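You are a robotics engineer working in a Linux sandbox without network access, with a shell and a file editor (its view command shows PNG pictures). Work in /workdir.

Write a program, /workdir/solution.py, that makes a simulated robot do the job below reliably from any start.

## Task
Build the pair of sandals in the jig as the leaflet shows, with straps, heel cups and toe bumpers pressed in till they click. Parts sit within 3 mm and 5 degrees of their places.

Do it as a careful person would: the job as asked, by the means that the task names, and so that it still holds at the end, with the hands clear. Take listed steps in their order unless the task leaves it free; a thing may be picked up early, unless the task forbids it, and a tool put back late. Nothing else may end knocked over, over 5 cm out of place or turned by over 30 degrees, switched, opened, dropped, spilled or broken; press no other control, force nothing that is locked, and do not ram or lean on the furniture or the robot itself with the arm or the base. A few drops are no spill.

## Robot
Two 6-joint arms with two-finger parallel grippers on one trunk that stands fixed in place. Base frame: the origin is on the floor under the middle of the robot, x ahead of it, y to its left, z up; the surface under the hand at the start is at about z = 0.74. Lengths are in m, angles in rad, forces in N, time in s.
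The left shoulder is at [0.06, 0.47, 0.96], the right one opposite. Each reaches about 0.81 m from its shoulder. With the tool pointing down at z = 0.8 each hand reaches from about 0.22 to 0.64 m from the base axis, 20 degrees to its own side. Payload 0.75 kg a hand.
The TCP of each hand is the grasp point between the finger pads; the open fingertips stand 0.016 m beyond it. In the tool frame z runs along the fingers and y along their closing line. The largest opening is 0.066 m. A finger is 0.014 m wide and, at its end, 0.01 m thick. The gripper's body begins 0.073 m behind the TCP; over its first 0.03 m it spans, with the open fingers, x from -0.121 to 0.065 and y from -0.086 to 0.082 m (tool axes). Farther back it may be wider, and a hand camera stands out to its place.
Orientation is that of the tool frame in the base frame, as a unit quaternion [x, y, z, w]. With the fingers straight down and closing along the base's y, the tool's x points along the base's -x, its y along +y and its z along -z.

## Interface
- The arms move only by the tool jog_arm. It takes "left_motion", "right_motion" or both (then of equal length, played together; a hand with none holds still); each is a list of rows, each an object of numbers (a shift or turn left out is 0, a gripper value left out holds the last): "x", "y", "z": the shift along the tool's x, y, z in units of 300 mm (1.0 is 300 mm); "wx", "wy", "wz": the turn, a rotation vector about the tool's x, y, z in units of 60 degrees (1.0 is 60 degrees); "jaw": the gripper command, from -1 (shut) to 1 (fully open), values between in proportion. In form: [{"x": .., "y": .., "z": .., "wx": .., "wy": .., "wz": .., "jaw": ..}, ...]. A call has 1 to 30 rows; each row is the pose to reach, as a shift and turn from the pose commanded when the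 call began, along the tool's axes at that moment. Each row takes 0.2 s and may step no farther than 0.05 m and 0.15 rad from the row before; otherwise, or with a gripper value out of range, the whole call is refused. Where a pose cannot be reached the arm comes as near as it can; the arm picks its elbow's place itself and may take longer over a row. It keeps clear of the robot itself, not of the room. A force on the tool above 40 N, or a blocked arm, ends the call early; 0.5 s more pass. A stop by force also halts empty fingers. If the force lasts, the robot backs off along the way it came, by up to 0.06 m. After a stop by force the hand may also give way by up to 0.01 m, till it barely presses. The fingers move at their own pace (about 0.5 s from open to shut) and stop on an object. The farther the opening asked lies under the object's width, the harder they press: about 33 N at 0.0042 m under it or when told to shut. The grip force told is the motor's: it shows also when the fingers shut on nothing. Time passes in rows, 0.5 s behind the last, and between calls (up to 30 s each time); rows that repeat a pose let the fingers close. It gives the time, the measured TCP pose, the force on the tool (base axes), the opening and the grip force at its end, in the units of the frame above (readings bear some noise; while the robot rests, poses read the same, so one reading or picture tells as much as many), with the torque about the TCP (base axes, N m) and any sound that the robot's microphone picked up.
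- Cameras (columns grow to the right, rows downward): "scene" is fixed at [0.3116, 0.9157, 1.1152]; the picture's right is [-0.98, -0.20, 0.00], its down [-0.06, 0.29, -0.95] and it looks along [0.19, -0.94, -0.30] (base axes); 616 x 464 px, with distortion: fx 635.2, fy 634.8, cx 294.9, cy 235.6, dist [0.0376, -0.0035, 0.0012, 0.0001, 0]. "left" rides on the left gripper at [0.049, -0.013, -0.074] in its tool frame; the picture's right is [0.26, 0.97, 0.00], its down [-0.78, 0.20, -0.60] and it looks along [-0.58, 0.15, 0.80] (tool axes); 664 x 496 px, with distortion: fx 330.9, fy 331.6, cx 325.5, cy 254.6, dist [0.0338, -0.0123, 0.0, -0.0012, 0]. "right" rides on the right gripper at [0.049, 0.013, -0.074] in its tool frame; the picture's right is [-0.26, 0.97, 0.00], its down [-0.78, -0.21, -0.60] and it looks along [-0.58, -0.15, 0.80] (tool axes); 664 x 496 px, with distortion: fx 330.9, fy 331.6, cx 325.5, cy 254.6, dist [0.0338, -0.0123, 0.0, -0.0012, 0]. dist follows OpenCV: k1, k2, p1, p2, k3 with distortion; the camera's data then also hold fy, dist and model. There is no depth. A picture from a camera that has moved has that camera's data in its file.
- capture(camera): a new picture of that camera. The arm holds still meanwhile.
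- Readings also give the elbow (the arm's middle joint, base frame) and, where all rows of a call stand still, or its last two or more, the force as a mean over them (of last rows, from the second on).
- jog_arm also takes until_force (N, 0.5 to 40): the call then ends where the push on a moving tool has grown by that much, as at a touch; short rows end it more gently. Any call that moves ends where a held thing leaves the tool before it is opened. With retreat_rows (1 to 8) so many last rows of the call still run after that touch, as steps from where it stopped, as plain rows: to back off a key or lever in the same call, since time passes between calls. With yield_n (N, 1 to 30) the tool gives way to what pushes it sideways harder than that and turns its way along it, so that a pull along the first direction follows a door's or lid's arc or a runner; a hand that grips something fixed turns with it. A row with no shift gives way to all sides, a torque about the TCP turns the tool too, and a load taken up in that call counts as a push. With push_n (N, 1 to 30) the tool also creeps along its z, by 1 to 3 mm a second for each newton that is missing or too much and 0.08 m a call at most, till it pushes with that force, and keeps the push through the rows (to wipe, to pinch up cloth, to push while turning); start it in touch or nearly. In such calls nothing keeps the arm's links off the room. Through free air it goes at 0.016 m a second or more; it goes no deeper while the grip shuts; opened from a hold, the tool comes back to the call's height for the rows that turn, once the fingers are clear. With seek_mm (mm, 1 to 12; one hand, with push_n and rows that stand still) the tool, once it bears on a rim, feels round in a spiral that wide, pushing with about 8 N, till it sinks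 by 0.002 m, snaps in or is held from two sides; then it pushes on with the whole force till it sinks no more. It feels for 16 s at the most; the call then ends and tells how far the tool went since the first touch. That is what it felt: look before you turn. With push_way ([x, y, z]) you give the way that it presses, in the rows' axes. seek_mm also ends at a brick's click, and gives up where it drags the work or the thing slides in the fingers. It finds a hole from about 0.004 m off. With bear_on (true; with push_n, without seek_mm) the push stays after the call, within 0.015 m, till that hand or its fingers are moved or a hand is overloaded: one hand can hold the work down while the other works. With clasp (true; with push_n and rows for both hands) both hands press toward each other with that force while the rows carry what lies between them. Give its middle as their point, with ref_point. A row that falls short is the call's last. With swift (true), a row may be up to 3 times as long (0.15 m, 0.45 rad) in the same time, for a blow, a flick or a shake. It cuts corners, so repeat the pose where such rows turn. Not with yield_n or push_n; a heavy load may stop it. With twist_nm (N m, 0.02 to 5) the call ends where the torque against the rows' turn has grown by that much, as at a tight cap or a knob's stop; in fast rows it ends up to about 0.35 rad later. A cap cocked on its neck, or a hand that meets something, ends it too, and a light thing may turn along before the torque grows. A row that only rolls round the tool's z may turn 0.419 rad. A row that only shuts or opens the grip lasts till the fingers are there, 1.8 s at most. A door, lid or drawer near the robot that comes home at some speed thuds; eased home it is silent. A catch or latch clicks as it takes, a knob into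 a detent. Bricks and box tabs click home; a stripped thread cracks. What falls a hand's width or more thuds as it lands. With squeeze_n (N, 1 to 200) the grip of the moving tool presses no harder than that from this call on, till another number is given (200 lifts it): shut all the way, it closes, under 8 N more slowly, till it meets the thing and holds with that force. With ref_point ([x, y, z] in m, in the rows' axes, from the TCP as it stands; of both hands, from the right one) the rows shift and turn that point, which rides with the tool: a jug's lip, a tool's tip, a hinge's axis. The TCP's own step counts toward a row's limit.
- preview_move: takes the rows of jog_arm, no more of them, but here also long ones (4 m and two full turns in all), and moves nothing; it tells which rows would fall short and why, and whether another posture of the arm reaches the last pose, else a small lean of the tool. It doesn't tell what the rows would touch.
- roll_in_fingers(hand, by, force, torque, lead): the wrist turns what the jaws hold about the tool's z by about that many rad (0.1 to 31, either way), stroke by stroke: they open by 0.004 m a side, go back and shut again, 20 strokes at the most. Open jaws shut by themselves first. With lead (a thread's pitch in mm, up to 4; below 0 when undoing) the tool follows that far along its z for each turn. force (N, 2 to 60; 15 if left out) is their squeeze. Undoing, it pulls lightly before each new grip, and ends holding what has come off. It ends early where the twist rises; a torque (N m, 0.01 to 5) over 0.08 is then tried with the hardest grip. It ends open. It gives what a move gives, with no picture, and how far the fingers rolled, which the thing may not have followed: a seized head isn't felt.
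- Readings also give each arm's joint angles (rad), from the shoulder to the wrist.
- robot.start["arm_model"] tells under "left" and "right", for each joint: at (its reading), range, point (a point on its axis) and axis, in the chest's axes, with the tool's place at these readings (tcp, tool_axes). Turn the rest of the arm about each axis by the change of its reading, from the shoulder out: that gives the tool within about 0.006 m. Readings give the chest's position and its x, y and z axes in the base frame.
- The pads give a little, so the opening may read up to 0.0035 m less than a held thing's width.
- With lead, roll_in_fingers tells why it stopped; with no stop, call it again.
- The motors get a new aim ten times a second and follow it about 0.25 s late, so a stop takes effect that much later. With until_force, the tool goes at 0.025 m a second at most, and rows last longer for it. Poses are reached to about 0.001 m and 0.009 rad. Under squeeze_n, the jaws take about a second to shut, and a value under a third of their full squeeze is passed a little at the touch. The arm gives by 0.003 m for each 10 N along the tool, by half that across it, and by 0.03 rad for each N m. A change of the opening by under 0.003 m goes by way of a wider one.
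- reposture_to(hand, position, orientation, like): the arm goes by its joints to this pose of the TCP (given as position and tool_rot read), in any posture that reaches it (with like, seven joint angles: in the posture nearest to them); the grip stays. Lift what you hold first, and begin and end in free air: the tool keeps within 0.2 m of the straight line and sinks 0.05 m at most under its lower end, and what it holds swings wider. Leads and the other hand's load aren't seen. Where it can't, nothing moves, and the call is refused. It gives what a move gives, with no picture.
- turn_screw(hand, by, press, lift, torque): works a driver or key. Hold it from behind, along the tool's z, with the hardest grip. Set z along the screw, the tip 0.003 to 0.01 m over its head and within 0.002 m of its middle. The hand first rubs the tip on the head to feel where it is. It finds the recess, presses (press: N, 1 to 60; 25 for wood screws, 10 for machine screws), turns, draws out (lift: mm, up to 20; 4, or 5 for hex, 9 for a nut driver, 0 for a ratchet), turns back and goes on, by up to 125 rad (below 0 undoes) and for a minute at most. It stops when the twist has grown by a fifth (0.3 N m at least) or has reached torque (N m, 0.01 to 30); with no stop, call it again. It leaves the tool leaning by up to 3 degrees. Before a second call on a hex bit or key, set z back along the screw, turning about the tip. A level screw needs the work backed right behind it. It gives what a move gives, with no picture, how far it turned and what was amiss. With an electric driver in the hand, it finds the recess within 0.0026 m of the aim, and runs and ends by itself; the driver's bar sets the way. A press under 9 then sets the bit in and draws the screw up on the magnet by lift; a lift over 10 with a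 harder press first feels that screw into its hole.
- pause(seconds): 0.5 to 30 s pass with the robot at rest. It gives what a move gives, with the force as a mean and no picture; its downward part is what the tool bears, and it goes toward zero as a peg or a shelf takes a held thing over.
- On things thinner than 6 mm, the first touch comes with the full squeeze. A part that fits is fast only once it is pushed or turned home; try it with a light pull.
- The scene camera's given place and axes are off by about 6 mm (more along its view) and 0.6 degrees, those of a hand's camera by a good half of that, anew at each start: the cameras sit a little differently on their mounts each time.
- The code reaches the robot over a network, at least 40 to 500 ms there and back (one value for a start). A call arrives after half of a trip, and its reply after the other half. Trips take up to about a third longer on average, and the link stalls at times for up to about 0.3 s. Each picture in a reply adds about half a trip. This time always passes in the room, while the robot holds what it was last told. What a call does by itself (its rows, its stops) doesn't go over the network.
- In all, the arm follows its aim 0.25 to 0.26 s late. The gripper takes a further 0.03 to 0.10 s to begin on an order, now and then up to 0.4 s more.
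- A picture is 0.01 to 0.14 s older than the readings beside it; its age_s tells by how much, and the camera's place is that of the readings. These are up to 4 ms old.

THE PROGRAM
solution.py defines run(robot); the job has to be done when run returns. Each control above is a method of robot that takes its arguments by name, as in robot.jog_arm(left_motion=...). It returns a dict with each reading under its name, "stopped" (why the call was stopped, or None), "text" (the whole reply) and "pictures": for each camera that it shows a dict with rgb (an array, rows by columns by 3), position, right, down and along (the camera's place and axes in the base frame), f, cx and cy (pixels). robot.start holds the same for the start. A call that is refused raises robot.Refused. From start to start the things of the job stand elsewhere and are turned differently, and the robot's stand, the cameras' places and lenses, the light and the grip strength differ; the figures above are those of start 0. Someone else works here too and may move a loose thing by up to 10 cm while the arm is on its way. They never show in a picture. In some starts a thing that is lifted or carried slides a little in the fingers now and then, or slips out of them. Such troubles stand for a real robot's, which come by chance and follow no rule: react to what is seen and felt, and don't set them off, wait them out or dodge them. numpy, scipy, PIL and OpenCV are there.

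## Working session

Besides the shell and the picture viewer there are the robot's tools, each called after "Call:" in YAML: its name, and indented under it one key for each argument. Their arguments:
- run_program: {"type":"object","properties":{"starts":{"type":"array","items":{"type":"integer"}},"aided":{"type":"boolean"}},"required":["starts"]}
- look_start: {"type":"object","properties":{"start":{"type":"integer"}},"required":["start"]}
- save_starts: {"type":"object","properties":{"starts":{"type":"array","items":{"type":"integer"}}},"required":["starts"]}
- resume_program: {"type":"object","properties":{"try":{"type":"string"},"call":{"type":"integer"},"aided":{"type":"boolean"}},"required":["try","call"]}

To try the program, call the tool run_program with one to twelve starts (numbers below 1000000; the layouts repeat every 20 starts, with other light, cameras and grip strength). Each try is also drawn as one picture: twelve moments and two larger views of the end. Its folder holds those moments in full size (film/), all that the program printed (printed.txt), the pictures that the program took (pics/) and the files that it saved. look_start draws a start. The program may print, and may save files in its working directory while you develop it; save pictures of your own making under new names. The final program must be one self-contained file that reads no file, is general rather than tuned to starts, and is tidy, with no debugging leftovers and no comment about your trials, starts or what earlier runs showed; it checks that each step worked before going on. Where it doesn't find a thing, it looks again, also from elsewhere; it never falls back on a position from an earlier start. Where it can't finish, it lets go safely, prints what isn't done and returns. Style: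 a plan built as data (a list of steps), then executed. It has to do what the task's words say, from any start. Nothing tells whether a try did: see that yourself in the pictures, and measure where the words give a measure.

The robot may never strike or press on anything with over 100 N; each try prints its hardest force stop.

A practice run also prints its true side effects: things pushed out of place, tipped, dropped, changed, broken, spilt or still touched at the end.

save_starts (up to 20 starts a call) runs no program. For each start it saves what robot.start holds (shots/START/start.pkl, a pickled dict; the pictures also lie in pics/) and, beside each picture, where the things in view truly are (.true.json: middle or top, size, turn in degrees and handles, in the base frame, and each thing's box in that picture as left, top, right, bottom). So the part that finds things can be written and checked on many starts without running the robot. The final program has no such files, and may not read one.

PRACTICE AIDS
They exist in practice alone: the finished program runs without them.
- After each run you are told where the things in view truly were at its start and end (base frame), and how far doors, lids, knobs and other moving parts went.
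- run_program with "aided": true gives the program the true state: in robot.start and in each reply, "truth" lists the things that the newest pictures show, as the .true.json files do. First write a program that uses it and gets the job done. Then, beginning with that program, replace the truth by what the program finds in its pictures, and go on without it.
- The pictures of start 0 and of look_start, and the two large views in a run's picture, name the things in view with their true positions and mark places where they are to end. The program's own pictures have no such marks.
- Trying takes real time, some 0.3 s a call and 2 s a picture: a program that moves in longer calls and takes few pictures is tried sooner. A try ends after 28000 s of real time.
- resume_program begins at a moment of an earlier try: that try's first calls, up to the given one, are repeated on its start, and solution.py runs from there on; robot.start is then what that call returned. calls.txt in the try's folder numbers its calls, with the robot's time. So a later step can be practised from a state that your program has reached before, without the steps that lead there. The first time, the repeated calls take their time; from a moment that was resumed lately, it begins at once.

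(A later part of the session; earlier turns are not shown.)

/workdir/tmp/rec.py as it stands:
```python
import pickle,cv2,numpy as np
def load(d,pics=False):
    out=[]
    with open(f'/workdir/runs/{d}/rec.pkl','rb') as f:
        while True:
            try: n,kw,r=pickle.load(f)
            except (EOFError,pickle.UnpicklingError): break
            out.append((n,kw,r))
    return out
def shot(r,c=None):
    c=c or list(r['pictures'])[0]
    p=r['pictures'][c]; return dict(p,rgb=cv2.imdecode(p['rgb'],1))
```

```bash
cd /workdir && cat src/f_world.py
```

```text
# ---------------------------------------------------------------- what is known of the bench

Fit = namedtuple("Fit", "view information pull quality count extra merit", defaults=[None, None])


def spread(shift, turn):
    """A covariance from standard deviations in mm and degrees."""
    return np.diag(np.r_[np.array(shift) * MM, np.array(turn) * DEG] ** 2)


def lever(arm):
    """Takes a nudge about one point to the same nudge about a point that lies at arm from it."""
    out = np.eye(6)
    out[:3, 3:] = -np.cross(np.eye(3), arm)
    return out


NOTHING = np.zeros((6, 6))
FIT_ERROR = spread([0.12, 0.12, 0.25], [0.12, 0.12, 0.08])
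FOUND = spread([8, 8, 0.05], [0.02, 0.02, 8])
LOOSE = spread([1, 1, 0], [0, 0, 1])
RELEASED = spread([2, 2, 3], [2, 2, 2])
HELD = spread([0.15, 0.05, 0.15], [0.15, 0.4, 0.15])
SLID = spread([3.5, 0.4, 3.5], [1.5, 8, 1.5])
SEATED = spread([0.3, 0.3, 0.1], [0.1, 0.1, 0.4])
FALLEN = spread([8, 8, 1], [3, 3, 8])
CROOKED = spread([4, 4, 5], [9, 9, 6])
GOOD = 0.45


def coarse_search(picture, contour, view, covariance, random):
    """The likeliest placing of a contour among those that the covariance allows, by the colours alone."""
    contour = Contour(*(column[::len(contour.pixel) // 110 + 1] for column in contour))
    arms = contour.point @ view[:3, :3].T
    weight = np.linalg.inv(covariance)
    mean, scatter = np.zeros(6), covariance * 1.7
    for _ in range(7):
        deltas = np.vstack([mean, random.multivariate_normal(mean, scatter, 240, method="eigh")])
        turns = Rotation.from_rotvec(deltas[:, 3:]).as_matrix()
        pixels = picture.project(arms @ turns.transpose(0, 2, 1) + (view[:3, 3] + deltas[:, :3])[:, None])
        width = np.sqrt(np.mean(np.sum((pixels - pixels[0]) * contour.across, 2) ** 2))
        blur = next(b for b in (2, 4, 8, 14) if width < 3 * b or b == 14)
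        scores = picture.agreement(contour, pixels, blur) / len(arms) - 0.002 * np.sum(deltas @ weight * deltas, 1)
        best = deltas[np.argsort(-scores)[:20]]
        mean, scatter = best[:10].mean(0), np.cov(best.T) * 1.2 + scatter * 0.1
        if width < 2.5:
            break
    return nudged(view, mean)


def edge_slopes(picture, contour, view):
    """How far each contour point moves along its normal (px) for a nudge of the view."""
    arms = contour.point @ view[:3, :3].T
    along = np.einsum("ni,nij->nj", contour.across, picture.slopes(arms + view[:3, 3]))
    return np.c_[along, np.cross(arms, along)]


def fit_edges(picture, outline, expected, covariance, view):
    """Draws a view onto the picture's edges. outline(view) gives the contour."""
    weight = np.linalg.inv(covariance)
    for reach in (7, 4, 3):
        contour = outline(view)
        if len(contour.pixel) < 10:
            return None
        offsets, clarity = picture.find_edges(contour, reach)
        slopes, start, step = edge_slopes(picture, contour, view), difference(view, expected), np.zeros(6)
        for scale in (reach / 2, reach / 3, reach / 4):
            misses = offsets - slopes @ step
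            outlying = (1 + (misses / np.hypot(scale, contour.doubt / 2)) ** 2) ** 2
            weights = clarity / (contour.doubt ** 2 + 0.3) / outlying
            information = slopes.T @ (slopes * weights[:, None]) / 3
            pull = slopes.T @ (weights * offsets) / 3 + information @ start
            step = np.linalg.solve(information + weight, pull) - start
        view = nudged(expected, start + step)
    hits = np.minimum(2 * clarity, 1) * np.exp(-0.5 * (offsets - slopes @ step) ** 2 / (0.6 + contour.doubt ** 2))
    return Fit(view, information, pull, float(hits.mean()), float(hits.sum()))


def calibrate_mount(hand, picture):
    """Places the hand's camera by the edges of the open fingers. Tells whether they were seen."""
    def outline(view):
        points, ways = [], []
        for side in (1, -1):
            front, back, outer, inner = finger_points(hand.gap, side)[:4]
            for a, b, shares in ((outer, front, (0.5, 0.97, 14)), (front, back, (0.25, 0.75, 5)),
                                 (back, inner, (0.04, 0.6, 14))):
                points.append(a + np.linspace(*shares)[:, None] * (b - a))
                ways.append(np.tile((a - b) * side * 0.01, (shares[2], 1)))
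        points = np.vstack(points)
        pixels = picture.project(apply(view, points))
        across = unit(picture.project(apply(view, points + np.vstack(ways))) - pixels)[:, ::-1] * [1, -1]
        count = len(points)
        return Contour(points, pixels, across, np.full(count, "black", object), np.zeros(count, bool),
                       np.full(count, 0.3))

    expected, covariance = inverse(MOUNTS[hand.name]), spread([3, 3, 4], [0.25] * 3)
    picture.unmask()
    start = coarse_search(picture, outline(expected), expected, covariance, np.random.default_rng(0))
    fit = fit_edges(picture, outline, expected, covariance, start)
    if fit is None or fit.quality < 0.6:
        return False
    hand.mount = inverse(fit.view)
    return True


class World:
    """A Kalman filter over the arms' trims and the poses of all things, fed by the hands' pictures."""

    def __init__(self, robot):
        self.link = Link(robot)
        self.hands = {1: Hand(self.link, "left"), -1: Hand(self.link, "right")}
        self.jig, self.rack = Body("jig", 0, jig_prisms()), Body("rack", 0, rack_prisms())
        self.parts = {(kind, side): Body(kind, side, part_prisms(kind, side)) for kind in COLOURS for side in (1, -1)}
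        self.bodies = [self.jig, self.rack, *self.parts.values()]
        size = 0
        for thing in (*self.hands.values(), *self.bodies):
            length = len(TRIM_DOUBT) if isinstance(thing, Hand) else 6
            thing.slot, size = slice(size, size + length), size + length
        self.covariance = np.zeros((size, size))
        for hand in self.hands.values():
            self.covariance[hand.slot, hand.slot] = np.diag(TRIM_DOUBT ** 2)
        self.random = np.random.default_rng(0)

    @property
    def midline(self):
        """The y that parts the left hand's half of the bench from the right hand's."""
        return 0.0 if self.jig.pose is None else self.jig.pose[1, 3]

    def place(self, thing):
        """The pose of a body or of a hand's tool in the base frame."""
        if thing is None:
            return np.eye(4)
        return thing.tool if isinstance(thing, Hand) else self.place(thing.parent) @ thing.pose

    def put(self, body, parent, relative, covariance):
        body.parent, body.pose = parent, relative
        self.covariance[body.slot], self.covariance[:, body.slot] = 0, 0
        self.loosen(body, covariance)

    def hand_over(self, body, parent, covariance):
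        self.put(body, parent, inverse(self.place(parent)) @ self.place(body), covariance)

    def lose(self, body):
        if body.pose is not None:
            body.last_place = self.place(body)
        for child in self.known():
            if child.parent is body:
                self.hand_over(child, body.parent, SEATED * 9)
        self.put(body, None, None, NOTHING)

    def level(self, body, height):
        """Takes it as known that a body lies flat at a height in its parent."""
        up = body.pose[:3, 2]
        miss = np.r_[0, 0, body.pose[2, 3] - height, np.cross(UP, up)]
        information = np.linalg.pinv(spread([0, 0, 0.1], [0.05, 0.05, 0]))
        self.update(np.eye(len(self.covariance))[body.slot], information, -information @ miss)

    def loosen(self, body, covariance):
        self.covariance[body.slot, body.slot] += covariance

    def known(self):
        return [body for body in self.bodies if body.pose is not None]

    def slopes(self, hand, body):
        """How the body's pose in the camera's frame changes with the state."""
        out = np.zeros((6, len(self.covariance)))
        origin, thing = self.place(body)[:3, 3], body
        while isinstance(thing, Body):
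            out[:, thing.slot] = lever(origin - self.place(thing)[:3, 3]) @ turned(self.place(thing.parent)[:3, :3])
            thing = thing.parent
        for arm, sign in ((thing, 1), (hand, -1)):
            if arm is not None:
                tool, slopes = arm.true_pose(arm.angles)
                out[:, arm.slot] += sign * lever(origin - tool[:3, 3]) @ slopes
        return turned(hand.camera[:3, :3].T) @ out

    def update(self, slopes, information, pull):
        shared = self.covariance @ slopes.T
        gain = shared @ np.linalg.inv(np.eye(len(pull)) + information @ slopes @ shared)
        change = gain @ pull
        self.covariance -= gain @ information @ shared.T
        self.covariance = (self.covariance + self.covariance.T) / 2
        for hand in self.hands.values():
            hand.trim += change[hand.slot]
        for body in self.known():
            body.pose = nudged(body.pose, change[body.slot])

    def fit(self, picture, hand, body, extras):
        """Fits a body, if it is in view. An extra covariance of its pose is used only for a clearly better fit."""
        back = inverse(hand.camera)
        views = {other: back @ self.place(other) for other in self.known()}
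        expected, slopes = views[body], self.slopes(hand, body)

        def outline(view):
            moved = view @ inverse(expected)
            along = [body] + [other for other in views if body.parent is None or other.parent is body]
            return picture.contour(body, list(views), {**views, **{other: moved @ views[other] for other in along}})

        contour = outline(expected)
        if len(contour.pixel) < 14:
            return None
        moves, own, fits = edge_slopes(picture, contour, expected), slopes[:, body.slot], []
        for level, added in enumerate([NOTHING, *extras]):
            if level > 1 and any(fit.quality > 0.7 for fit in fits):
                break
            covariance = slopes @ self.covariance @ slopes.T + own @ added @ own.T + FIT_ERROR
            scatter = np.sqrt(np.percentile(np.sum(moves @ covariance * moves, 1), 90))
            starts = [fit.view for fit in fits[-1:]] or [expected] * int(scatter < 5)
            if scatter > 2.5:
                starts.append(coarse_search(picture, contour, expected, covariance, self.random))
            for start in starts:
                fit = fit_edges(picture, outline, expected, covariance, start)
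                if fit:
                    fits.append(fit._replace(extra=added, merit=fit.quality - 0.1 * level))
        return max(fits, key=lambda fit: fit.merit, default=None)

    def accept(self, hand, body, fit):
        damping = np.linalg.inv(np.eye(6) + fit.information @ FIT_ERROR)
        self.loosen(body, fit.extra)
        self.update(self.slopes(hand, body), damping @ fit.information, damping @ fit.pull)

    def track(self, picture, hand, body, extras=()):
        """Feeds the filter with a body's place in a picture. Tells whether it was seen."""
        fit = self.fit(picture, hand, body, extras)
        body.quality = fit.quality if fit else 0
        if fit and fit.quality > GOOD - 0.1 * (body.kind == "shank") and fit.count > 12:
            self.accept(hand, body, fit)
            picture.seen.add(body)
        return body in picture.seen

    def snap(self, hand):
        shot = self.link.call("capture", camera=hand.name)["pictures"][hand.name]
        if hand.gains is None:
            hand.gains = white_balance(shot["rgb"])
        picture = Picture(shot, hand.gains)
        picture.mask_fingers(hand.mount, hand.gap)
        moved = np.ones(6) if hand.looked_from is None else difference(hand.tool, hand.looked_from)
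        kept, hand.looked_from = 0.75 * np.exp(-norm(moved * np.repeat([10, 2], 3))), hand.tool
        rows = np.arange(len(self.covariance))[hand.slot][WANDER]
        hand.trim[WANDER] *= kept
        self.covariance[rows] *= kept
        self.covariance[:, rows] *= kept
        self.covariance[rows, rows] += (1 - kept ** 2) * TRIM_DOUBT[WANDER] ** 2
        return picture

    def look(self, hand, subject=None, extras=(), distance=0.2):
        """Takes a picture and fits the things near the tool; the subject may be off by extra covariances."""
        picture = self.snap(hand)
        for body in self.known():
            tip = apply(inverse(self.place(body)), hand.tool[:3, 3])
            if body.parent is None and body.side:
                self.loosen(body, LOOSE)
            near = norm(np.clip(tip, *body.box) - tip) < distance
            if near and body is not subject and not isinstance(body.parent, Hand):
                self.track(picture, hand, body)
        if subject is not None:
            self.track(picture, hand, subject, extras)
        if hand.load is not None:
            self.loosen(hand.load, HELD)
            self.track(picture, hand, hand.load, [SLID, CROOKED])
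        return picture

    def candidates(self, picture, hand, body, area, face, ground):
        """Poses in an area at which the body, resting on a face, matches the colours best."""
        cell, eye = body.cell, hand.camera[:3, 3]
        solid = body.solid @ face.T
        height = 0.6 * np.ptp(solid[:, 2])
        solid = solid - [*(face @ body.middle)[:2], solid[:, 2].min() + height]
        xs, ys = np.meshgrid(np.arange(*area[:2], cell), np.arange(*area[2:], cell))
        points = np.dstack([xs, ys, ground(np.dstack([xs, ys])) + height])
        seen = apply(inverse(hand.camera), points)
        pixels, like = picture.project(seen), picture.likeness(body.prisms[0].colour)
        usual = min(np.median(like[picture.clear > 0]), 0.7)
        like = sample((like - usual) / (1 - usual) * picture.clear, pixels) * (seen[..., 2] > 0.03)
        twin = self.parts.get((body.kind, -body.side))
        if twin is not None and twin.pose is not None:
            back = inverse(self.place(twin))
            like[twin.hides(apply(back, eye), apply(back, 2 * points.reshape(-1, 3) - eye)).reshape(xs.shape)] = 0
        sight = points.reshape(-1, 3)[np.argmax(cv2.GaussianBlur(like, (0, 0), body.radius / cell / 2))] - eye
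        half, found = int(1.5 * body.radius / cell) + 5, []
        for turn in np.arange(-40, 41, 10) if body is self.jig else np.arange(0, 360, 12):
            spots = solid @ rz(turn * DEG).T
            cells = np.rint((spots - spots[:, 2:] * sight / sight[2])[:, :2] / cell).astype(int) + half
            inside = np.zeros((2 * half + 1,) * 2, np.float32)
            inside[tuple(np.clip(cells, 0, 2 * half).T[::-1])] = 1
            ring = cv2.dilate(inside, np.ones((7, 7))) - inside
            template = inside / inside.sum() - 0.8 * ring / ring.sum()
            scores = cv2.filter2D(like, -1, template, borderType=cv2.BORDER_CONSTANT)
            for _ in range(2):
                at = np.unravel_index(np.argmax(scores), scores.shape)
                found.append((scores[at], *(points[at] - UP * height), turn * DEG))
                scores[np.hypot(xs - xs[at], ys - ys[at]) < 0.03] = 0
        chosen = []
        for score, *spot, turn in sorted(found, reverse=True):
            new = all(norm(spot - other) > 0.015 or np.cos(turn - angle) < 0.8 for other, angle in chosen)
            if new and score > max(0.15, 0.7 * max(found)[0]):
                chosen.append((np.array(spot), turn))
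        return [body.resting(spot, rz(turn) @ face) for spot, turn in chosen[:5]]

    def search(self, picture, hand, body, area, hints=()):
        """Seeks a thing in an area (x from, x to, y from, y to). With hints at its pose, it may have fallen anyhow."""
        self.put(body, None, None, NOTHING)
        ground, doubt = Relief(self).ground, FALLEN if hints else FOUND * (25 if body is self.jig else 1)
        twin, trials = self.parts.get((body.kind, -body.side)), []
        faces = [UPRIGHT] + TOPPLED.get(body.kind, []) * bool(hints)
        guesses = [guess for face in faces for guess in self.candidates(picture, hand, body, area, face, ground)]
        for guess in [*guesses, *hints]:
            self.put(body, None, guess, doubt)
            fit = self.fit(picture, hand, body, [CROOKED] * bool(hints))
            if fit is None or fit.quality < GOOD or fit.count < (100 if body.radius > 0.05 else 14):
                continue
            if body.kind == "shank" and not picture.shows_lone_black(apply(fit.view, body.points)):
                continue
            middle = apply(hand.camera @ fit.view, body.middle)
            if twin is None or twin.pose is None or norm(apply(self.place(twin), twin.middle) - middle) > 0.012:
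                trials.append((fit.count * fit.merit ** 2, fit, guess))
        if not trials:
            self.put(body, None, None, NOTHING)
            return False
        _, fit, guess = max(trials, key=lambda trial: trial[0])
        self.put(body, None, guess, doubt)
        self.accept(hand, body, fit)
        body.quality = fit.quality
        picture.seen.add(body)
        return True
```

```bash
cd /workdir && cat src/e_arm.py; cat mk.py
```

```text
# ---------------------------------------------------------------- the arms

DOWN = np.diag([-1.0, 1, -1])
JOINT_AXES = np.eye(3)[[2, 1, 1, 2, 1, 2]]
LINKS = np.array([[0, 0, 0], [0.06, 0, 0.3], [0, 0, 0.3], [0, 0, 0], [0, 0, 0.1997], [0, 0, 0]])
RANGES = np.array([[-3.04, -1.8, 0.5, -3.04, 0.02, -3.04], [3.04, 1.219, 3.09, 3.04, 2.19, 3.04]])
REACH, BIG_TURN = 0.599, 1.6
OPEN = 0.066
LIGHT, FIRM, FULL = 8, 20, 200
MOUNTS = {"left": pose([0.049, -0.0125, -0.074], rot(np.array([-31.19, -24.01, 72.36]) * DEG)),
          "right": pose([0.049, 0.0125, -0.074], rot(np.array([-25.68, -33.41, 100.85]) * DEG))}
STIFFNESS = np.array([70.0, 250, 230, 100, 100, 14])

# The trim takes readings to true poses: joint offsets, bending under weight, shifts of base and tool, and a
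# remainder that wanders as the arm moves.
TRIM_DOUBT = np.repeat([0.035, 0.05, 0.02, 0.005, 0.001, 0.005, 0.0006, 0.002], [3, 3, 4, 3, 3, 3, 3, 3])
WANDER = slice(19, 25)

# The lag takes commands to readings: a bias and a friction band for each joint, sag under weight, and a shift of
# the controller's aim.
LAG = np.r_[[0] * 6, 0.0053, 0.026, 0.03, 0.0026, 0.003, 0.006, 0.045, 0.022, 0.03, 0.06, [0] * 3]
LAG_DOUBT = np.r_[[0.002] * 6, 0.001, 0.004, 0.005, 0.0007, 0.001, 0.0015, 0.006, 0.01, 0.03, 0.03, [0.001] * 3]
STICK_SLIP = np.array([1.5, 2.4, 4.0, 2.5, 3.5, 3.5]) * 0.001
BIAS, AIM = slice(0, 6), slice(16, 19)


Pace = namedtuple("Pace", "last growth most")
BRISK, GENTLE = Pace(0.003, 0.8, 0.032), Pace(0.0015, 0.4, 0.016)
SLOW, RISING = Pace(0.0015, 0.3, 0.005), Pace(0.004, 0.5, 0.006)


class Trouble(Exception):
    """A move or a look did not work out."""


class Link:
    """The robot's controls. Counts the pops of parts that come out, and the clicks of parts that are still in."""

    def __init__(self, robot):
        self.robot, self.clicks, self.pops = robot, 0, 0

    def call(self, control, **arguments):
        try:
            reply = getattr(self.robot, control)(**arguments)
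        except self.robot.Refused as refusal:
            raise Trouble(f"{control} was refused: {refusal}") from refusal
        heard = str(reply.get("heard"))
        self.pops += heard.count("pop")
        self.clicks += heard.count("snap") - heard.count("pop")
        return reply


def attitude(yaw, tilt):
    """Tool axes with the fingers leaning forward by tilt, then turned about the vertical."""
    return rz(yaw) @ ry(-tilt) @ DOWN


def length_of(delta):
    return max(norm(delta[:3]), 0.3 * norm(delta[3:]), 1e-9)


def paced(poses, pace):
    """Rows along a chain of poses. They shorten toward its end, so that the arm does not swing past it."""
    poses = poses[::-1]
    deltas = [difference(b, a) for a, b in zip(poses, poses[1:])]
    marks = np.r_[0, np.cumsum([length_of(delta) for delta in deltas])]
    rows, left = [], 0.0
    while left < marks[-1]:
        leg = np.searchsorted(marks, left, "right") - 1
        rows.append(nudged(poses[leg], deltas[leg] * (left - marks[leg]) / length_of(deltas[leg])))
        left += min(pace.most, pace.last + pace.growth * left)
    return rows[::-1]


class Hand:
    """One arm: its readings, its kinematics, and moves to true poses that allow for sag and friction."""

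    def __init__(self, link, name):
        self.link, self.name = link, name
        self.side = 1 if name == "left" else -1
        self.signs = np.where(JOINT_AXES[:, 2] > 0, -self.side, 1)
        self.shoulder = np.array([0.06, 0.47 * self.side, 0.96])
        self.mount, self.trim, self.slot = MOUNTS[name], np.zeros(len(TRIM_DOUBT)), None
        self.gains, self.looked_from, self.load, self.load_width = None, None, None, 0
        self.read(link.robot.start)
        self.command, self.opening, self.squeeze = self.forward(self.angles)[0], OPEN, FULL
        self.lag, self.lag_covariance = LAG.copy(), np.diag(LAG_DOUBT ** 2)
        self.ways, self.run, self.adrift = np.ones(6), np.zeros(6), False

    def read(self, reply):
        self.angles = np.delete(reply[self.name + "_joint angles"], 2)
        self.gap = reply[self.name + "_finger_gap"]

    @property
    def holding(self):
        return self.load is not None and self.gap > max(self.load_width - 0.012, 0.3 * self.load_width)

    def forward(self, angles):
        """The tool's pose and its Jacobian."""
        place, axes, points, ways = self.shoulder, np.eye(3), [], []
        for axis, link, angle in zip(JOINT_AXES * self.signs[:, None], LINKS, angles):
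            points.append(place)
            ways.append(axes @ axis)
            axes = axes @ rot(axis * angle)
            place = place + axes @ link
        return pose(place, axes), np.hstack([np.cross(ways, place - np.array(points)), ways]).T

    def wrist(self, tools):
        return tools[..., :3, 3] - tools[..., :3, 2] * LINKS[4, 2] - self.shoulder

    def solve(self, tools):
        """The joint angles for a pose, or for many."""
        x, y, z = self.wrist(tools).T
        upper, lower, crank = norm(LINKS[1]), LINKS[2, 2], np.arctan2(LINKS[1, 0], LINKS[1, 2])
        span = np.minimum(x * x + y * y + z * z, REACH ** 2)
        bend = np.arccos(np.clip((span - upper ** 2 - lower ** 2) / (2 * upper * lower), -1, 1))
        waist = np.arctan2(y, x)
        lean = np.arctan2(np.hypot(x, y), z) - np.arctan2(lower * np.sin(bend), upper + lower * np.cos(bend))
        rest = Rotation.from_euler("ZY", np.array([waist, lean + bend]).T).inv().as_matrix() @ tools[..., :3, :3]
        wrist = (np.arctan2(rest[..., 1, 2], rest[..., 0, 2]), np.arccos(np.clip(rest[..., 2, 2], -1, 1)),
                 np.arctan2(rest[..., 2, 1], -rest[..., 2, 0]))
        return self.signs * np.array([waist, lean - crank, bend + crank, *wrist]).T

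    def true_pose(self, angles):
        """Where the tool truly is at these readings, and how that changes with the trim."""
        weight = -self.forward(angles)[1][2, 1:5]
        tool, jacobian = self.forward(angles + self.trim[:6] + np.r_[0, weight * self.trim[6:10], 0])
        slopes = np.hstack([jacobian, jacobian[:, 1:5] * weight, np.eye(6)[:, :3], turned(tool[:3, :3]), np.eye(6)])
        return nudged(tool, slopes[:, 10:] @ self.trim[10:]), slopes

    @property
    def tool(self):
        return self.true_pose(self.angles)[0]

    @property
    def camera(self):
        return self.tool @ self.mount

    def reading_for(self, target):
        """The pose that the arm reads when the tool is truly at the target."""
        reading = target
        for _ in range(4):
            angles = self.solve(reading)
            reading = nudged(self.forward(angles)[0], difference(target, self.true_pose(angles)[0]))
        return reading

    def reaches(self, target):
        return norm(self.wrist(self.reading_for(target))) < REACH

    def strain(self, targets, reserve):
        """How far (rad) each of many true poses lies beyond the arm's easy range, with a reserve for the shoulder."""
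        targets = pose(-self.trim[10:13]) @ targets @ pose(-self.trim[13:16], rot(-self.trim[16:19]))
        angles = self.solve(targets) - self.trim[:6]
        far = np.linalg.norm(targets[:, :2, 3] - self.shoulder[:2], axis=1)
        angles[:, 1:3] -= np.c_[far, far - norm(LINKS[1]) * np.sin(angles[:, 1] + 0.2)] * self.trim[6:8]
        margins = np.array([0.1, reserve, 0.16, 0.6, 0.18, 0.25])
        beyond = np.maximum(RANGES[0] + margins - angles, angles + margins - RANGES[1]).max(1)
        too_far = np.linalg.norm(self.wrist(targets), axis=1) - REACH
        return np.maximum(0, beyond) + 10 * np.maximum(0, too_far)

    def lag_slopes(self, angles, friction=1.0):
        weight = -self.forward(angles)[1][2, 1:5]
        drag = friction * self.ways * np.r_[1, np.maximum(weight[:2], 0.2), 1, 1, 1]
        return np.hstack([np.eye(6), -np.diag(drag), np.eye(6)[:, 1:5] * weight])

    def command_for(self, angles, push=0.0, friction=1.0):
        """The command that draws the joints to these readings, there to bear down with push (N)."""
        lag = self.lag_slopes(angles, friction) @ self.lag[:AIM.start]
        aim = angles - lag - push * self.forward(angles)[1][2] / STIFFNESS
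        command = shifted(self.forward(np.clip(aim, *RANGES))[0], -self.lag[AIM])
        return self.forward(np.clip(self.solve(command), *RANGES))[0]

    def doubt_lag(self, bias, aim):
        self.lag_covariance[BIAS, BIAS] += bias ** 2 * np.eye(6)
        self.lag_covariance[AIM, AIM] += aim ** 2 * np.eye(3)

    def learn_lag(self):
        """Learns from the joints that ran freely at the end of a move."""
        aim, ran = self.solve(shifted(self.command, self.lag[AIM])), self.run > 0.0025
        slopes = np.hstack([self.lag_slopes(self.angles), np.linalg.pinv(self.forward(aim)[1])[:, :3]])[ran]
        miss = (self.angles - aim)[ran] - slopes[:, :AIM.start] @ self.lag[:AIM.start]
        noise = np.diag(STICK_SLIP[ran] ** 2)
        surprise = miss @ np.linalg.solve(slopes @ self.lag_covariance @ slopes.T + noise, miss) > 18
        self.doubt_lag(0.001 * surprise, 0.004 * surprise)
        gain = self.lag_covariance @ slopes.T @ np.linalg.inv(slopes @ self.lag_covariance @ slopes.T + noise)
        self.lag += gain @ miss
        self.lag_covariance -= gain @ slopes @ self.lag_covariance
        self.doubt_lag(0, 0.001 * surprise)

    def send(self, rows, openings=()):
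        """Plays commanded poses as rows, the first of them with openings of their own. Tells whether all ran."""
        openings = [*openings, *[self.opening] * len(rows)]
        for first in range(0, len(rows), 30):
            motion = []
            for row, opening in zip(rows[first:first + 30], openings[first:]):
                step = inverse(self.command) @ row
                values = np.r_[step[:3, 3] / 0.3, rotvec(step[:3, :3]) / (60 * DEG), 2 * opening / OPEN - 1]
                motion.append(dict(zip(("x", "y", "z", "wx", "wy", "wz", "jaw"), map(float, values))))
            reply = self.link.call("jog_arm", **{self.name + "_motion": motion}, squeeze_n=self.squeeze)
            self.read(reply)
            self.command = rows[first + len(motion) - 1]
            fell_short = reply["stopped"] or "out of reach" in reply["text"]
            if fell_short:
                self.command, self.adrift = self.command_for(self.angles, friction=0.5), True
                self.take_up()
            if self.load is not None and (not self.holding or "left the tool" in str(reply["stopped"])):
                self.load_width = np.inf
                raise Trouble(f"the {self.load} slipped from the fingers")
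            if reply["stopped"]:
                raise Trouble(f"the {self.name} hand was {reply['stopped']}")
            if fell_short:
                return False
        return True

    def commands_along(self, track, push=0.0):
        """The commands that take the joints through a list of readings, taking up the slack where one turns back."""
        commands, before = [], self.angles
        for angles in track:
            turning = (angles - before) * self.ways < -0.0005
            self.ways = np.where(turning, -self.ways, self.ways)
            if turning.any():
                commands.append(self.command_for(before))
            onward = np.maximum((angles - before) * self.ways, 0)
            self.run, before = np.where(turning, 0, self.run) + onward, before + onward * self.ways
            commands.append(self.command_for(angles, push * (angles is track[-1])))
        self.doubt_lag(0.0002 + 0.002 * abs(track[-1] - self.angles).max(), 0.0002)
        return commands

    def follow(self, track, pace, push=None):
        """Takes the joints through a list of readings. With a push (N), the tool may end in touch."""
        self.take_up()
        done = self.send(paced([self.command, *self.commands_along(track, push or 0.0)], pace))
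        if done and push is None and not self.adrift:
            self.learn_lag()
        else:
            self.run = np.zeros(6)
        return done

    def release(self, opening, rise, push=0.0):
        """Eases off to a push (N), opens the fingers and rises, all in one go, so that the hand does not jump."""
        eased = self.command_for(self.angles, push, friction=0.0)
        easing = paced([self.command, eased], SLOW) + [eased]
        away = self.commands_along(self.track_to(self.reading_for(shifted(self.tool, UP * rise))))
        before, self.opening, self.run = self.opening, min(opening, OPEN), np.zeros(6)
        self.send(easing + [eased] * 2 + paced([eased, *away], RISING), [before] * len(easing))

    def way_to(self, target):
        """True poses along the straight way to a target. A big turn goes the way round that the joints allow."""
        tool, shares = self.tool, np.linspace(0, 1, 25)
        delta, change = difference(target, tool), self.solve(self.reading_for(target)) - self.angles
        way = [nudged(tool, delta * share) for share in shares]
        roundabout = abs(change[3:]).max() > BIG_TURN
        if roundabout:
            way = [pose(at[:3, 3], self.true_pose(self.angles + change * share)[0][:3, :3])
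                   for at, share in zip(way, shares)]
        return way, roundabout

    def track_to(self, reading):
        """Readings along the straight way to a pose."""
        delta = difference(self.forward(self.angles)[0], reading)
        count = int(length_of(delta) / 0.015) + 1
        return [self.solve(nudged(reading, delta * left / count)) for left in range(count)[::-1]]

    def move(self, target, pace=BRISK, push=None):
        return self.follow(self.track_to(self.reading_for(target)), pace, push)

    def approach(self, target, pace=GENTLE, back=0.004):
        """Goes to a true pose so that each joint ends running the way it will run when the tool goes on down."""
        reading = self.reading_for(target)
        goal = self.solve(reading)
        descent = goal - self.solve(shifted(reading, UP * back))
        before = goal - np.where(descent < 0, -1, 1) * np.clip(abs(descent), back, 3 * back)
        return self.follow(self.track_to(self.forward(before)[0]) + [goal], pace)

    def shut(self, squeeze):
        self.opening, self.squeeze = 0, squeeze
        self.send([self.command] * 3)

    def start_from(self, target):
        """Goes to a pose by the joints, so that the commanded pose is known exactly."""
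        reply = self.link.call("reposture_to", hand=self.name, position=target[:3, 3].tolist(),
                               orientation=Rotation.from_matrix(target[:3, :3]).as_quat().tolist(),
                               like=np.insert(self.solve(target), 2, 0).tolist())
        self.read(reply)
        self.adrift = bool(reply["stopped"])
        self.command = self.command_for(self.angles, friction=0.5) if self.adrift else target

    def take_up(self):
        """A move that ends early leaves the commanded pose in doubt. This settles it again."""
        if self.adrift:
            with suppress(Trouble):
                self.start_from(self.command)


import sys,build,pickle,base64,zlib,re
src=build.source()
if sys.argv[1:]==['final']: src=''.join(l for l in src.splitlines(True) if 'world.note(' not in l and not l.rstrip().endswith('# note'))
else:
    inject,resume='[]','None'
    if sys.argv[1:2]==['resume']:
        run,n=sys.argv[2],int(sys.argv[3]); f=open(f'/workdir/runs/{run}/looks.pkl','rb')
        while True:
            d=pickle.load(f)
            if d['n']>=n: break
        steps=[int(m.group(1)) for m in re.finditer(r'^\[(\d+)\] == STEP',open(f'/workdir/runs/{run}/log.txt').read(),re.M)]
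        first=sum(k<d['n'] for k in steps)-1
        resume=repr(base64.b64encode(zlib.compress(pickle.dumps((first,d['before'])))).decode())
        print('resume at call',d['n']-1,'step',first); inject=(sys.argv[4:] or ['[]'])[0]
    elif sys.argv[1:2]==['exp']: pass
    elif sys.argv[1:]: inject=sys.argv[1]
    src='import os\nfor _k in("OMP_NUM_THREADS","OPENBLAS_NUM_THREADS"): os.environ[_k]="1"\n'+src+open('/workdir/dev.py').read().replace('@INJECT@',inject).replace('@RESUME@',resume)
if sys.argv[1:2]==['exp']: src+=open(sys.argv[2]).read()
open('/workdir/solution.py','w').write(src); compile(src,'solution.py','exec'); print(len(src.splitlines()),'lines')
```

```bash
cd /workdir && ls runs/033_start78; grep -n -i "cushion\|Trouble" runs/033_start78/printed.txt | head -60; cat tmp/off.py
```

```text
calls.txt
film
film.png
log.txt
looks.pkl
pics
printed.txt
rec.pkl
solution.py
1:Trouble: the left hand did not get to the left ball cushion. Trouble: the left hand did not get to the left ball cushion. Trouble: the left hand did not get to the left ball cushion. Trouble: the left hand did not get to the left ball cushion. Trouble: the left hand did not get to the left ball cushion. Not done: left footbed, right footbed, right heel cushion, l
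"""offline helper: S module with dev state restore"""
import sys,pickle,re; sys.path[:0]=['/workdir/tmp','/workdir']
import rec,build,numpy as np,cv2
S=build.load(); np.set_printoptions(suppress=True,precision=3,linewidth=200)
dev=open('/workdir/dev.py').read()
exec(dev[dev.index('_name = lambda'):dev.index('_look, _do')],S.__dict__)
S.World.note=lambda s,*a: print(*[tuple(np.round(np.hstack([np.ravel(v) for v in x[:1]]),0).tolist()) if isinstance(x,S.Hold) else x for x in a])
def looks(run):
    out={}
    with open(f'/workdir/runs/{run}/looks.pkl','rb') as f:
        while True:
            try: d=pickle.load(f); out[d['n']]=d
            except EOFError: return out
_c={}
def at(run,n):
    if run not in _c: _c.clear(); _c[run]=(rec.load(run),looks(run))
    R,L=_c[run]
    class Rb: start=R[0][2]
    B=S.Builder(Rb); n=max(k for k in L if k<=n); things=S._restore(B.world,L[n]['before'])
    hand=things[L[n]['hand']]; shot=rec.shot(R[n][2])
    pic=S.Picture(shot,hand.gains if hand.gains is not None else S.white_balance(shot['rgb'])); pic.mask_fingers(hand.mount,hand.gap)
    return B,things,hand,pic,shot
def draw(B,hand,pic,shot,bodies,label='',crop=None,scale=1):
    W=B.world; im=shot['rgb'][...,::-1].copy(); im=cv2.resize(im,None,fx=2,fy=2,interpolation=cv2.INTER_CUBIC)
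    back=S.inverse(hand.camera); views={o:back@W.place(o) for o in W.known()}
    for b in bodies:
        if b.pose is None: continue
        for x,y in pic.contour(b,list(views),views).pixel: cv2.circle(im,(int(x*2+1),int(y*2+1)),1,(0,255,255),-1)
    if crop: im=im[2*crop[1]:2*crop[3],2*crop[0]:2*crop[2]]
    im=cv2.resize(im,None,fx=scale/2,fy=scale/2,interpolation=cv2.INTER_AREA); cv2.putText(im,label,(4,14),0,.45,(255,255,255),1); return im
def sheet(ims,n,name='m1.png'):
    ims=ims+[ims[0]*0]*(-len(ims)%n); cv2.imwrite(name,np.vstack([np.hstack(ims[i:i+n]) for i in range(0,len(ims),n)]))
def relook(run,n):
    B,T,h,p,shot=at(run,n); L=_c[run][1]; n=max(k for k in L if k<=n); d=L[n]
    class Rb:
        def capture(self,camera): return {'pictures':{camera:shot}}
        Refused=KeyError
    B.world.link.robot=Rb()
    return B,T,h,p,shot,(lambda:B.world.look(h,None if T[d['subject']] is h.load else T[d['subject']],([d['extra']]*int(d['extra'].any()) if isinstance(d['extra'],np.ndarray) else d['extra']),d['distance']))
def state(run,n,L=None):
    L=L or looks(run)
    class Rb: start=pickle.load(open('/workdir/runs/023_start0/rec.pkl','rb'))[2]
    global _B
    if '_B' not in globals(): _B=S.Builder(Rb)
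    n=max(k for k in L if k<=n); return _B,S._restore(_B.world,L[n]['before'])
```

```bash
cd /workdir && grep -n "ball cushion" runs/033_start78/log.txt | head -30; awk '/STEP.*ball cushion/{f=1} f' runs/033_start78/log.txt | head -70 | cut -c1-220; grep -n "cushion\|TOPPLED" src/c_models.py src/b_shapes.py
```

```text
5:[11] survey left 2 [('outsole', 0.97), ('footbed', 0.95), ('shank', 0.95), ('heel cushion', 0), ('ball cushion', 0.82)]
7:[15] survey right 1 [('outsole', 0.97), ('footbed', 0.93), ('shank', 0.98), ('heel cushion', 0.92), ('ball cushion', 0.96)]
66:[114] == STEP fit ball cushion 1
67:[114] plan left ball cushion left [ 0  0 14 22  0  0] (22, 0) cost 14 start 8 end 7 site 0 1 
76:[134] placed left ball cushion [  4.4  -2.    5.8 -36.2 -16.6  -3.6] 0.87 0
77:[138] examine left ball cushion 0.88 [-0.5 -1.3  1.5 -5.7  2.5  0.3]
78:[140] examine left ball cushion 0.95 [ 0.1  0.6 -0.1 -0.9  1.  -1.4]
79:[140] located left ball cushion True [ 0.4979 -0.0093  0.7569] [-43. -13.  -2.]
80:[140] plan left ball cushion right [ 0  0 14 32 90  0] (60, 0) cost 785 start 366 end 368 site 0 1 
81:[140] plan left ball cushion left [  0   0  14  32 -90   0] (-28, 0) cost 563 start 365 end 37 site 14 49 
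85:Trouble: the left hand did not get to the left ball cushion.
86:[154] examine left ball cushion 0.91 [ 0.3 -0.3  0.   1.   0.2  0.8]
87:[156] examine left ball cushion 0.92 [-0.   0.5  0.  -0.4  0.6 -0.5]
88:[156] located left ball cushion True [ 0.4962 -0.0092  0.7569] [-43.  -9.  -1.]
89:[156] plan left ball cushion left [ 0  0 14 32 90  0] (20, 0) cost 756 start 382 end 349 site 0 1 
90:[156] plan left ball cushion left [ 0  0 14 32 90  0] (6, 0) cost 542 start 375 end 5 site 14 49 
94:Trouble: the left hand did not get to the left ball cushion.
95:[171] examine left ball cushion 0.9 [ 0.3 -0.4 -0.1  0.3 -0.6  0.1]
96:[173] examine left ball cushion 0.94 [ 0.   0.5  0.  -0.4  0.4 -0.3]
97:[173] located left ball cushion True [ 0.4959 -0.0094  0.7569] [-44.  -7.  -1.]
98:[173] plan left ball cushion left [  0   0  14  32 -90   0] (20, 0) cost 784 start 380 end 349 site 0 1 
99:[173] plan left ball cushion left [  0   0  14  32 -90   0] (6, 0) cost 568 start 373 end 5 site 14 49 
103:Trouble: the left hand did not get to the left ball cushion.
104:[188] examine left ball cushion 0.92 [ 0.1 -0.3 -0.   0.6 -0.5  0. ]
105:[190] examine left ball cushion 0.94 [ 0.   0.4 -0.  -0.3  0.1 -0.2]
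106:[190] located left ball cushion True [ 0.4956 -0.0094  0.7569] [-44.  -7.  -0.]
107:[190] plan left ball cushion left [ 0  0 14 32 90  0] (20, 0) cost 783 start 379 end 349 site 0 1 
108:[190] plan left ball cushion left [ 0  0 14 32 90  0] (6, 0) cost 567 start 372 end 5 site 14 49 
112:Trouble: the left hand did not get to the left ball cushion.
113:[205] examine left ball cushion 0.92 [ 0.2 -0.3 -0.1  0.7 -0.9 -0.1]
[114] == STEP fit ball cushion 1
[114] plan left ball cushion left [ 0  0 14 22  0  0] (22, 0) cost 14 start 8 end 7 site 0 1 
[117] seen 0.97 [-2.2 -1.8  0.  -0.  -0.  -2.5]
[119] reach [-0.4  0.4  0.6  0.2 -0.   0.1]
[120] gap 0.021 0.022
[121] held 0.95 [-0.9 -0.   0.2  0.   0.1  0. ]
[129] hover 3 [-0.4  0.8 11.2 -0.3 -0.1 -0.1] 0.91
[130] sink 2.5 1.5 [-0.3 -1.3  3.9  0.3  0.1  0.1] 0
[131] sink 0 4 [ 1.2 -3.2  6.1 -0.2 -0.4 -0.2] 0
[132] sink 0 8 [ 0.9 -3.2  6.  -0.6 -0.1 -0.1] 0
[134] placed left ball cushion [  4.4  -2.    5.8 -36.2 -16.6  -3.6] 0.87 0
[138] examine left ball cushion 0.88 [-0.5 -1.3  1.5 -5.7  2.5  0.3]
[140] examine left ball cushion 0.95 [ 0.1  0.6 -0.1 -0.9  1.  -1.4]
[140] located left ball cushion True [ 0.4979 -0.0093  0.7569] [-43. -13.  -2.]
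[140] plan left ball cushion right [ 0  0 14 32 90  0] (60, 0) cost 785 start 366 end 368 site 0 1 
[140] plan left ball cushion left [  0   0  14  32 -90   0] (-28, 0) cost 563 start 365 end 37 site 14 49 
[144] seen 0.95 [-1.2 -0.9  0.5 -1.4  1.6  0.5]
[145] reach [ 3.1  1.7  6.6 -0.1 -0.5  0.1]
[146] reach [ 4.7  0.8  7.6 -0.5 -0.6  0.1]
Trouble: the left hand did not get to the left ball cushion.
[154] examine left ball cushion 0.91 [ 0.3 -0.3  0.   1.   0.2  0.8]
[156] examine left ball cushion 0.92 [-0.   0.5  0.  -0.4  0.6 -0.5]
[156] located left ball cushion True [ 0.4962 -0.0092  0.7569] [-43.  -9.  -1.]
[156] plan left ball cushion left [ 0  0 14 32 90  0] (20, 0) cost 756 start 382 end 349 site 0 1 
[156] plan left ball cushion left [ 0  0 14 32 90  0] (6, 0) cost 542 start 375 end 5 site 14 49 
[161] seen 0.83 [-0.6 -0.5  0.4 -0.1  0.5 -0.1]
[162] reach [ 3.8 -1.6  6.2 -0.5 -0.3  0.6]
[163] reach [ 3.8 -2.9  6.3 -0.9 -0.3  0.4]
Trouble: the left hand did not get to the left ball cushion.
[171] examine left ball cushion 0.9 [ 0.3 -0.4 -0.1  0.3 -0.6  0.1]
[173] examine left ball cushion 0.94 [ 0.   0.5  0.  -0.4  0.4 -0.3]
[173] located left ball cushion True [ 0.4959 -0.0094  0.7569] [-44.  -7.  -1.]
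[173] plan left ball cushion left [  0   0  14  32 -90   0] (20, 0) cost 784 start 380 end 349 site 0 1 
[173] plan left ball cushion left [  0   0  14  32 -90   0] (6, 0) cost 568 start 373 end 5 site 14 49 
[178] seen 0.79 [-0.6 -0.5  0.3 -0.   0.2 -0. ]
[179] reach [ 4.2 -0.6  7.  -0.7 -0.4  0.3]
[180] reach [ 1.9 -2.   6.2 -0.8 -0.1  0.2]
Trouble: the left hand did not get to the left ball cushion.
[188] examine left ball cushion 0.92 [ 0.1 -0.3 -0.   0.6 -0.5  0. ]
[190] examine left ball cushion 0.94 [ 0.   0.4 -0.  -0.3  0.1 -0.2]
[190] located left ball cushion True [ 0.4956 -0.0094  0.7569] [-44.  -7.  -0.]
[190] plan left ball cushion left [ 0  0 14 32 90  0] (20, 0) cost 783 start 379 end 349 site 0 1 
[190] plan left ball cushion left [ 0  0 14 32 90  0] (6, 0) cost 567 start 372 end 5 site 14 49 
[195] seen 0.82 [-0.5 -0.5  0.3 -0.   0.1 -0.1]
[196] reach [ 2.5 -1.2  5.4 -0.3 -0.1  0. ]
[197] reach [ 2.3 -1.   4.5 -0.6 -0.2  0.3]
Trouble: the left hand did not get to the left ball cushion.
[205] examine left ball cushion 0.92 [ 0.2 -0.3 -0.1  0.7 -0.9 -0.1]
[207] examine left ball cushion 0.94 [-0.   0.6  0.1 -0.2  0.2 -0.2]
[207] located left ball cushion True [ 0.4955 -0.0093  0.7568] [-44.  -6.  -1.]
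[207] plan left ball cushion left [  0   0  14  32 -90   0] (20, 0) cost 813 start 379 end 349 site 0 1 
[207] plan left ball cushion left [  0   0  14  32 -90   0] (6, 0) cost 597 start 372 end 5 site 14 49 
[212] seen 0.81 [-0.5 -0.6  0.3 -0.   0.2  0. ]
[213] reach [ 4.  -1.4  5.5 -0.7 -0.3  0.2]
[214] reach [ 2.9 -1.   4.7 -0.6 -0.4  0.4]
Trouble: the left hand did not get to the left ball cushion.
[222] examine left ball cushion 0.92 [ 0.2 -0.4  0.   0.9 -0.9 -0.3]
[224] examine left ball cushion 0.94 [-0.1  0.5  0.  -0.2  0.  -0. ]
[224] located left ball cushion True [ 0.4954 -0.0094  0.7568] [-44.  -6.  -0.]
[224] plan left ball cushion left [ 0  0 14 32 90  0] (20, 0) cost 813 start 379 end 349 site 0 1 
[224] plan left ball cushion left [ 0  0 14 32 90  0] (6, 0) cost 596 start 372 end 5 site 14 49 
[229] seen 0.82 [-0.5 -0.5  0.3 -0.   0.1 -0.1]
[230] reach [ 2.1 -1.4  4.7  0.1 -0.1  0.2]
[231] reach [ 1.6 -3.4  4.2 -0.9 -0.2 -0.1]
Trouble: the left hand did not get to the left ball cushion.
Not done: left footbed, right footbed, right heel cushion, left ball cushion, right ball cushion, left heel cup, right heel cup, left toe bumper, right toe bumper, left instep strap, right instep strap, left middle strap
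src/c_models.py:9:POCKETS = {"heel cushion": (-64.16, -0.21), "shank": (-15.2, 0.0), "ball cushion": (36.8, -2.59)}
src/c_models.py:10:INSERTS = {"heel cushion": (22, 22, 11), "shank": (48, 10, 1.0), "ball cushion": (32, 22, 10.32)}
src/c_models.py:21:COLOURS = {"outsole": "white", "footbed": "cork", "shank": "black", "heel cushion": "blue", "ball cushion": "pink",
src/c_models.py:31:TOPPLED = {"heel cushion": [ry(90 * DEG)], "ball cushion": [rx(90 * DEG)], "shank": [rx(90 * DEG)],
```

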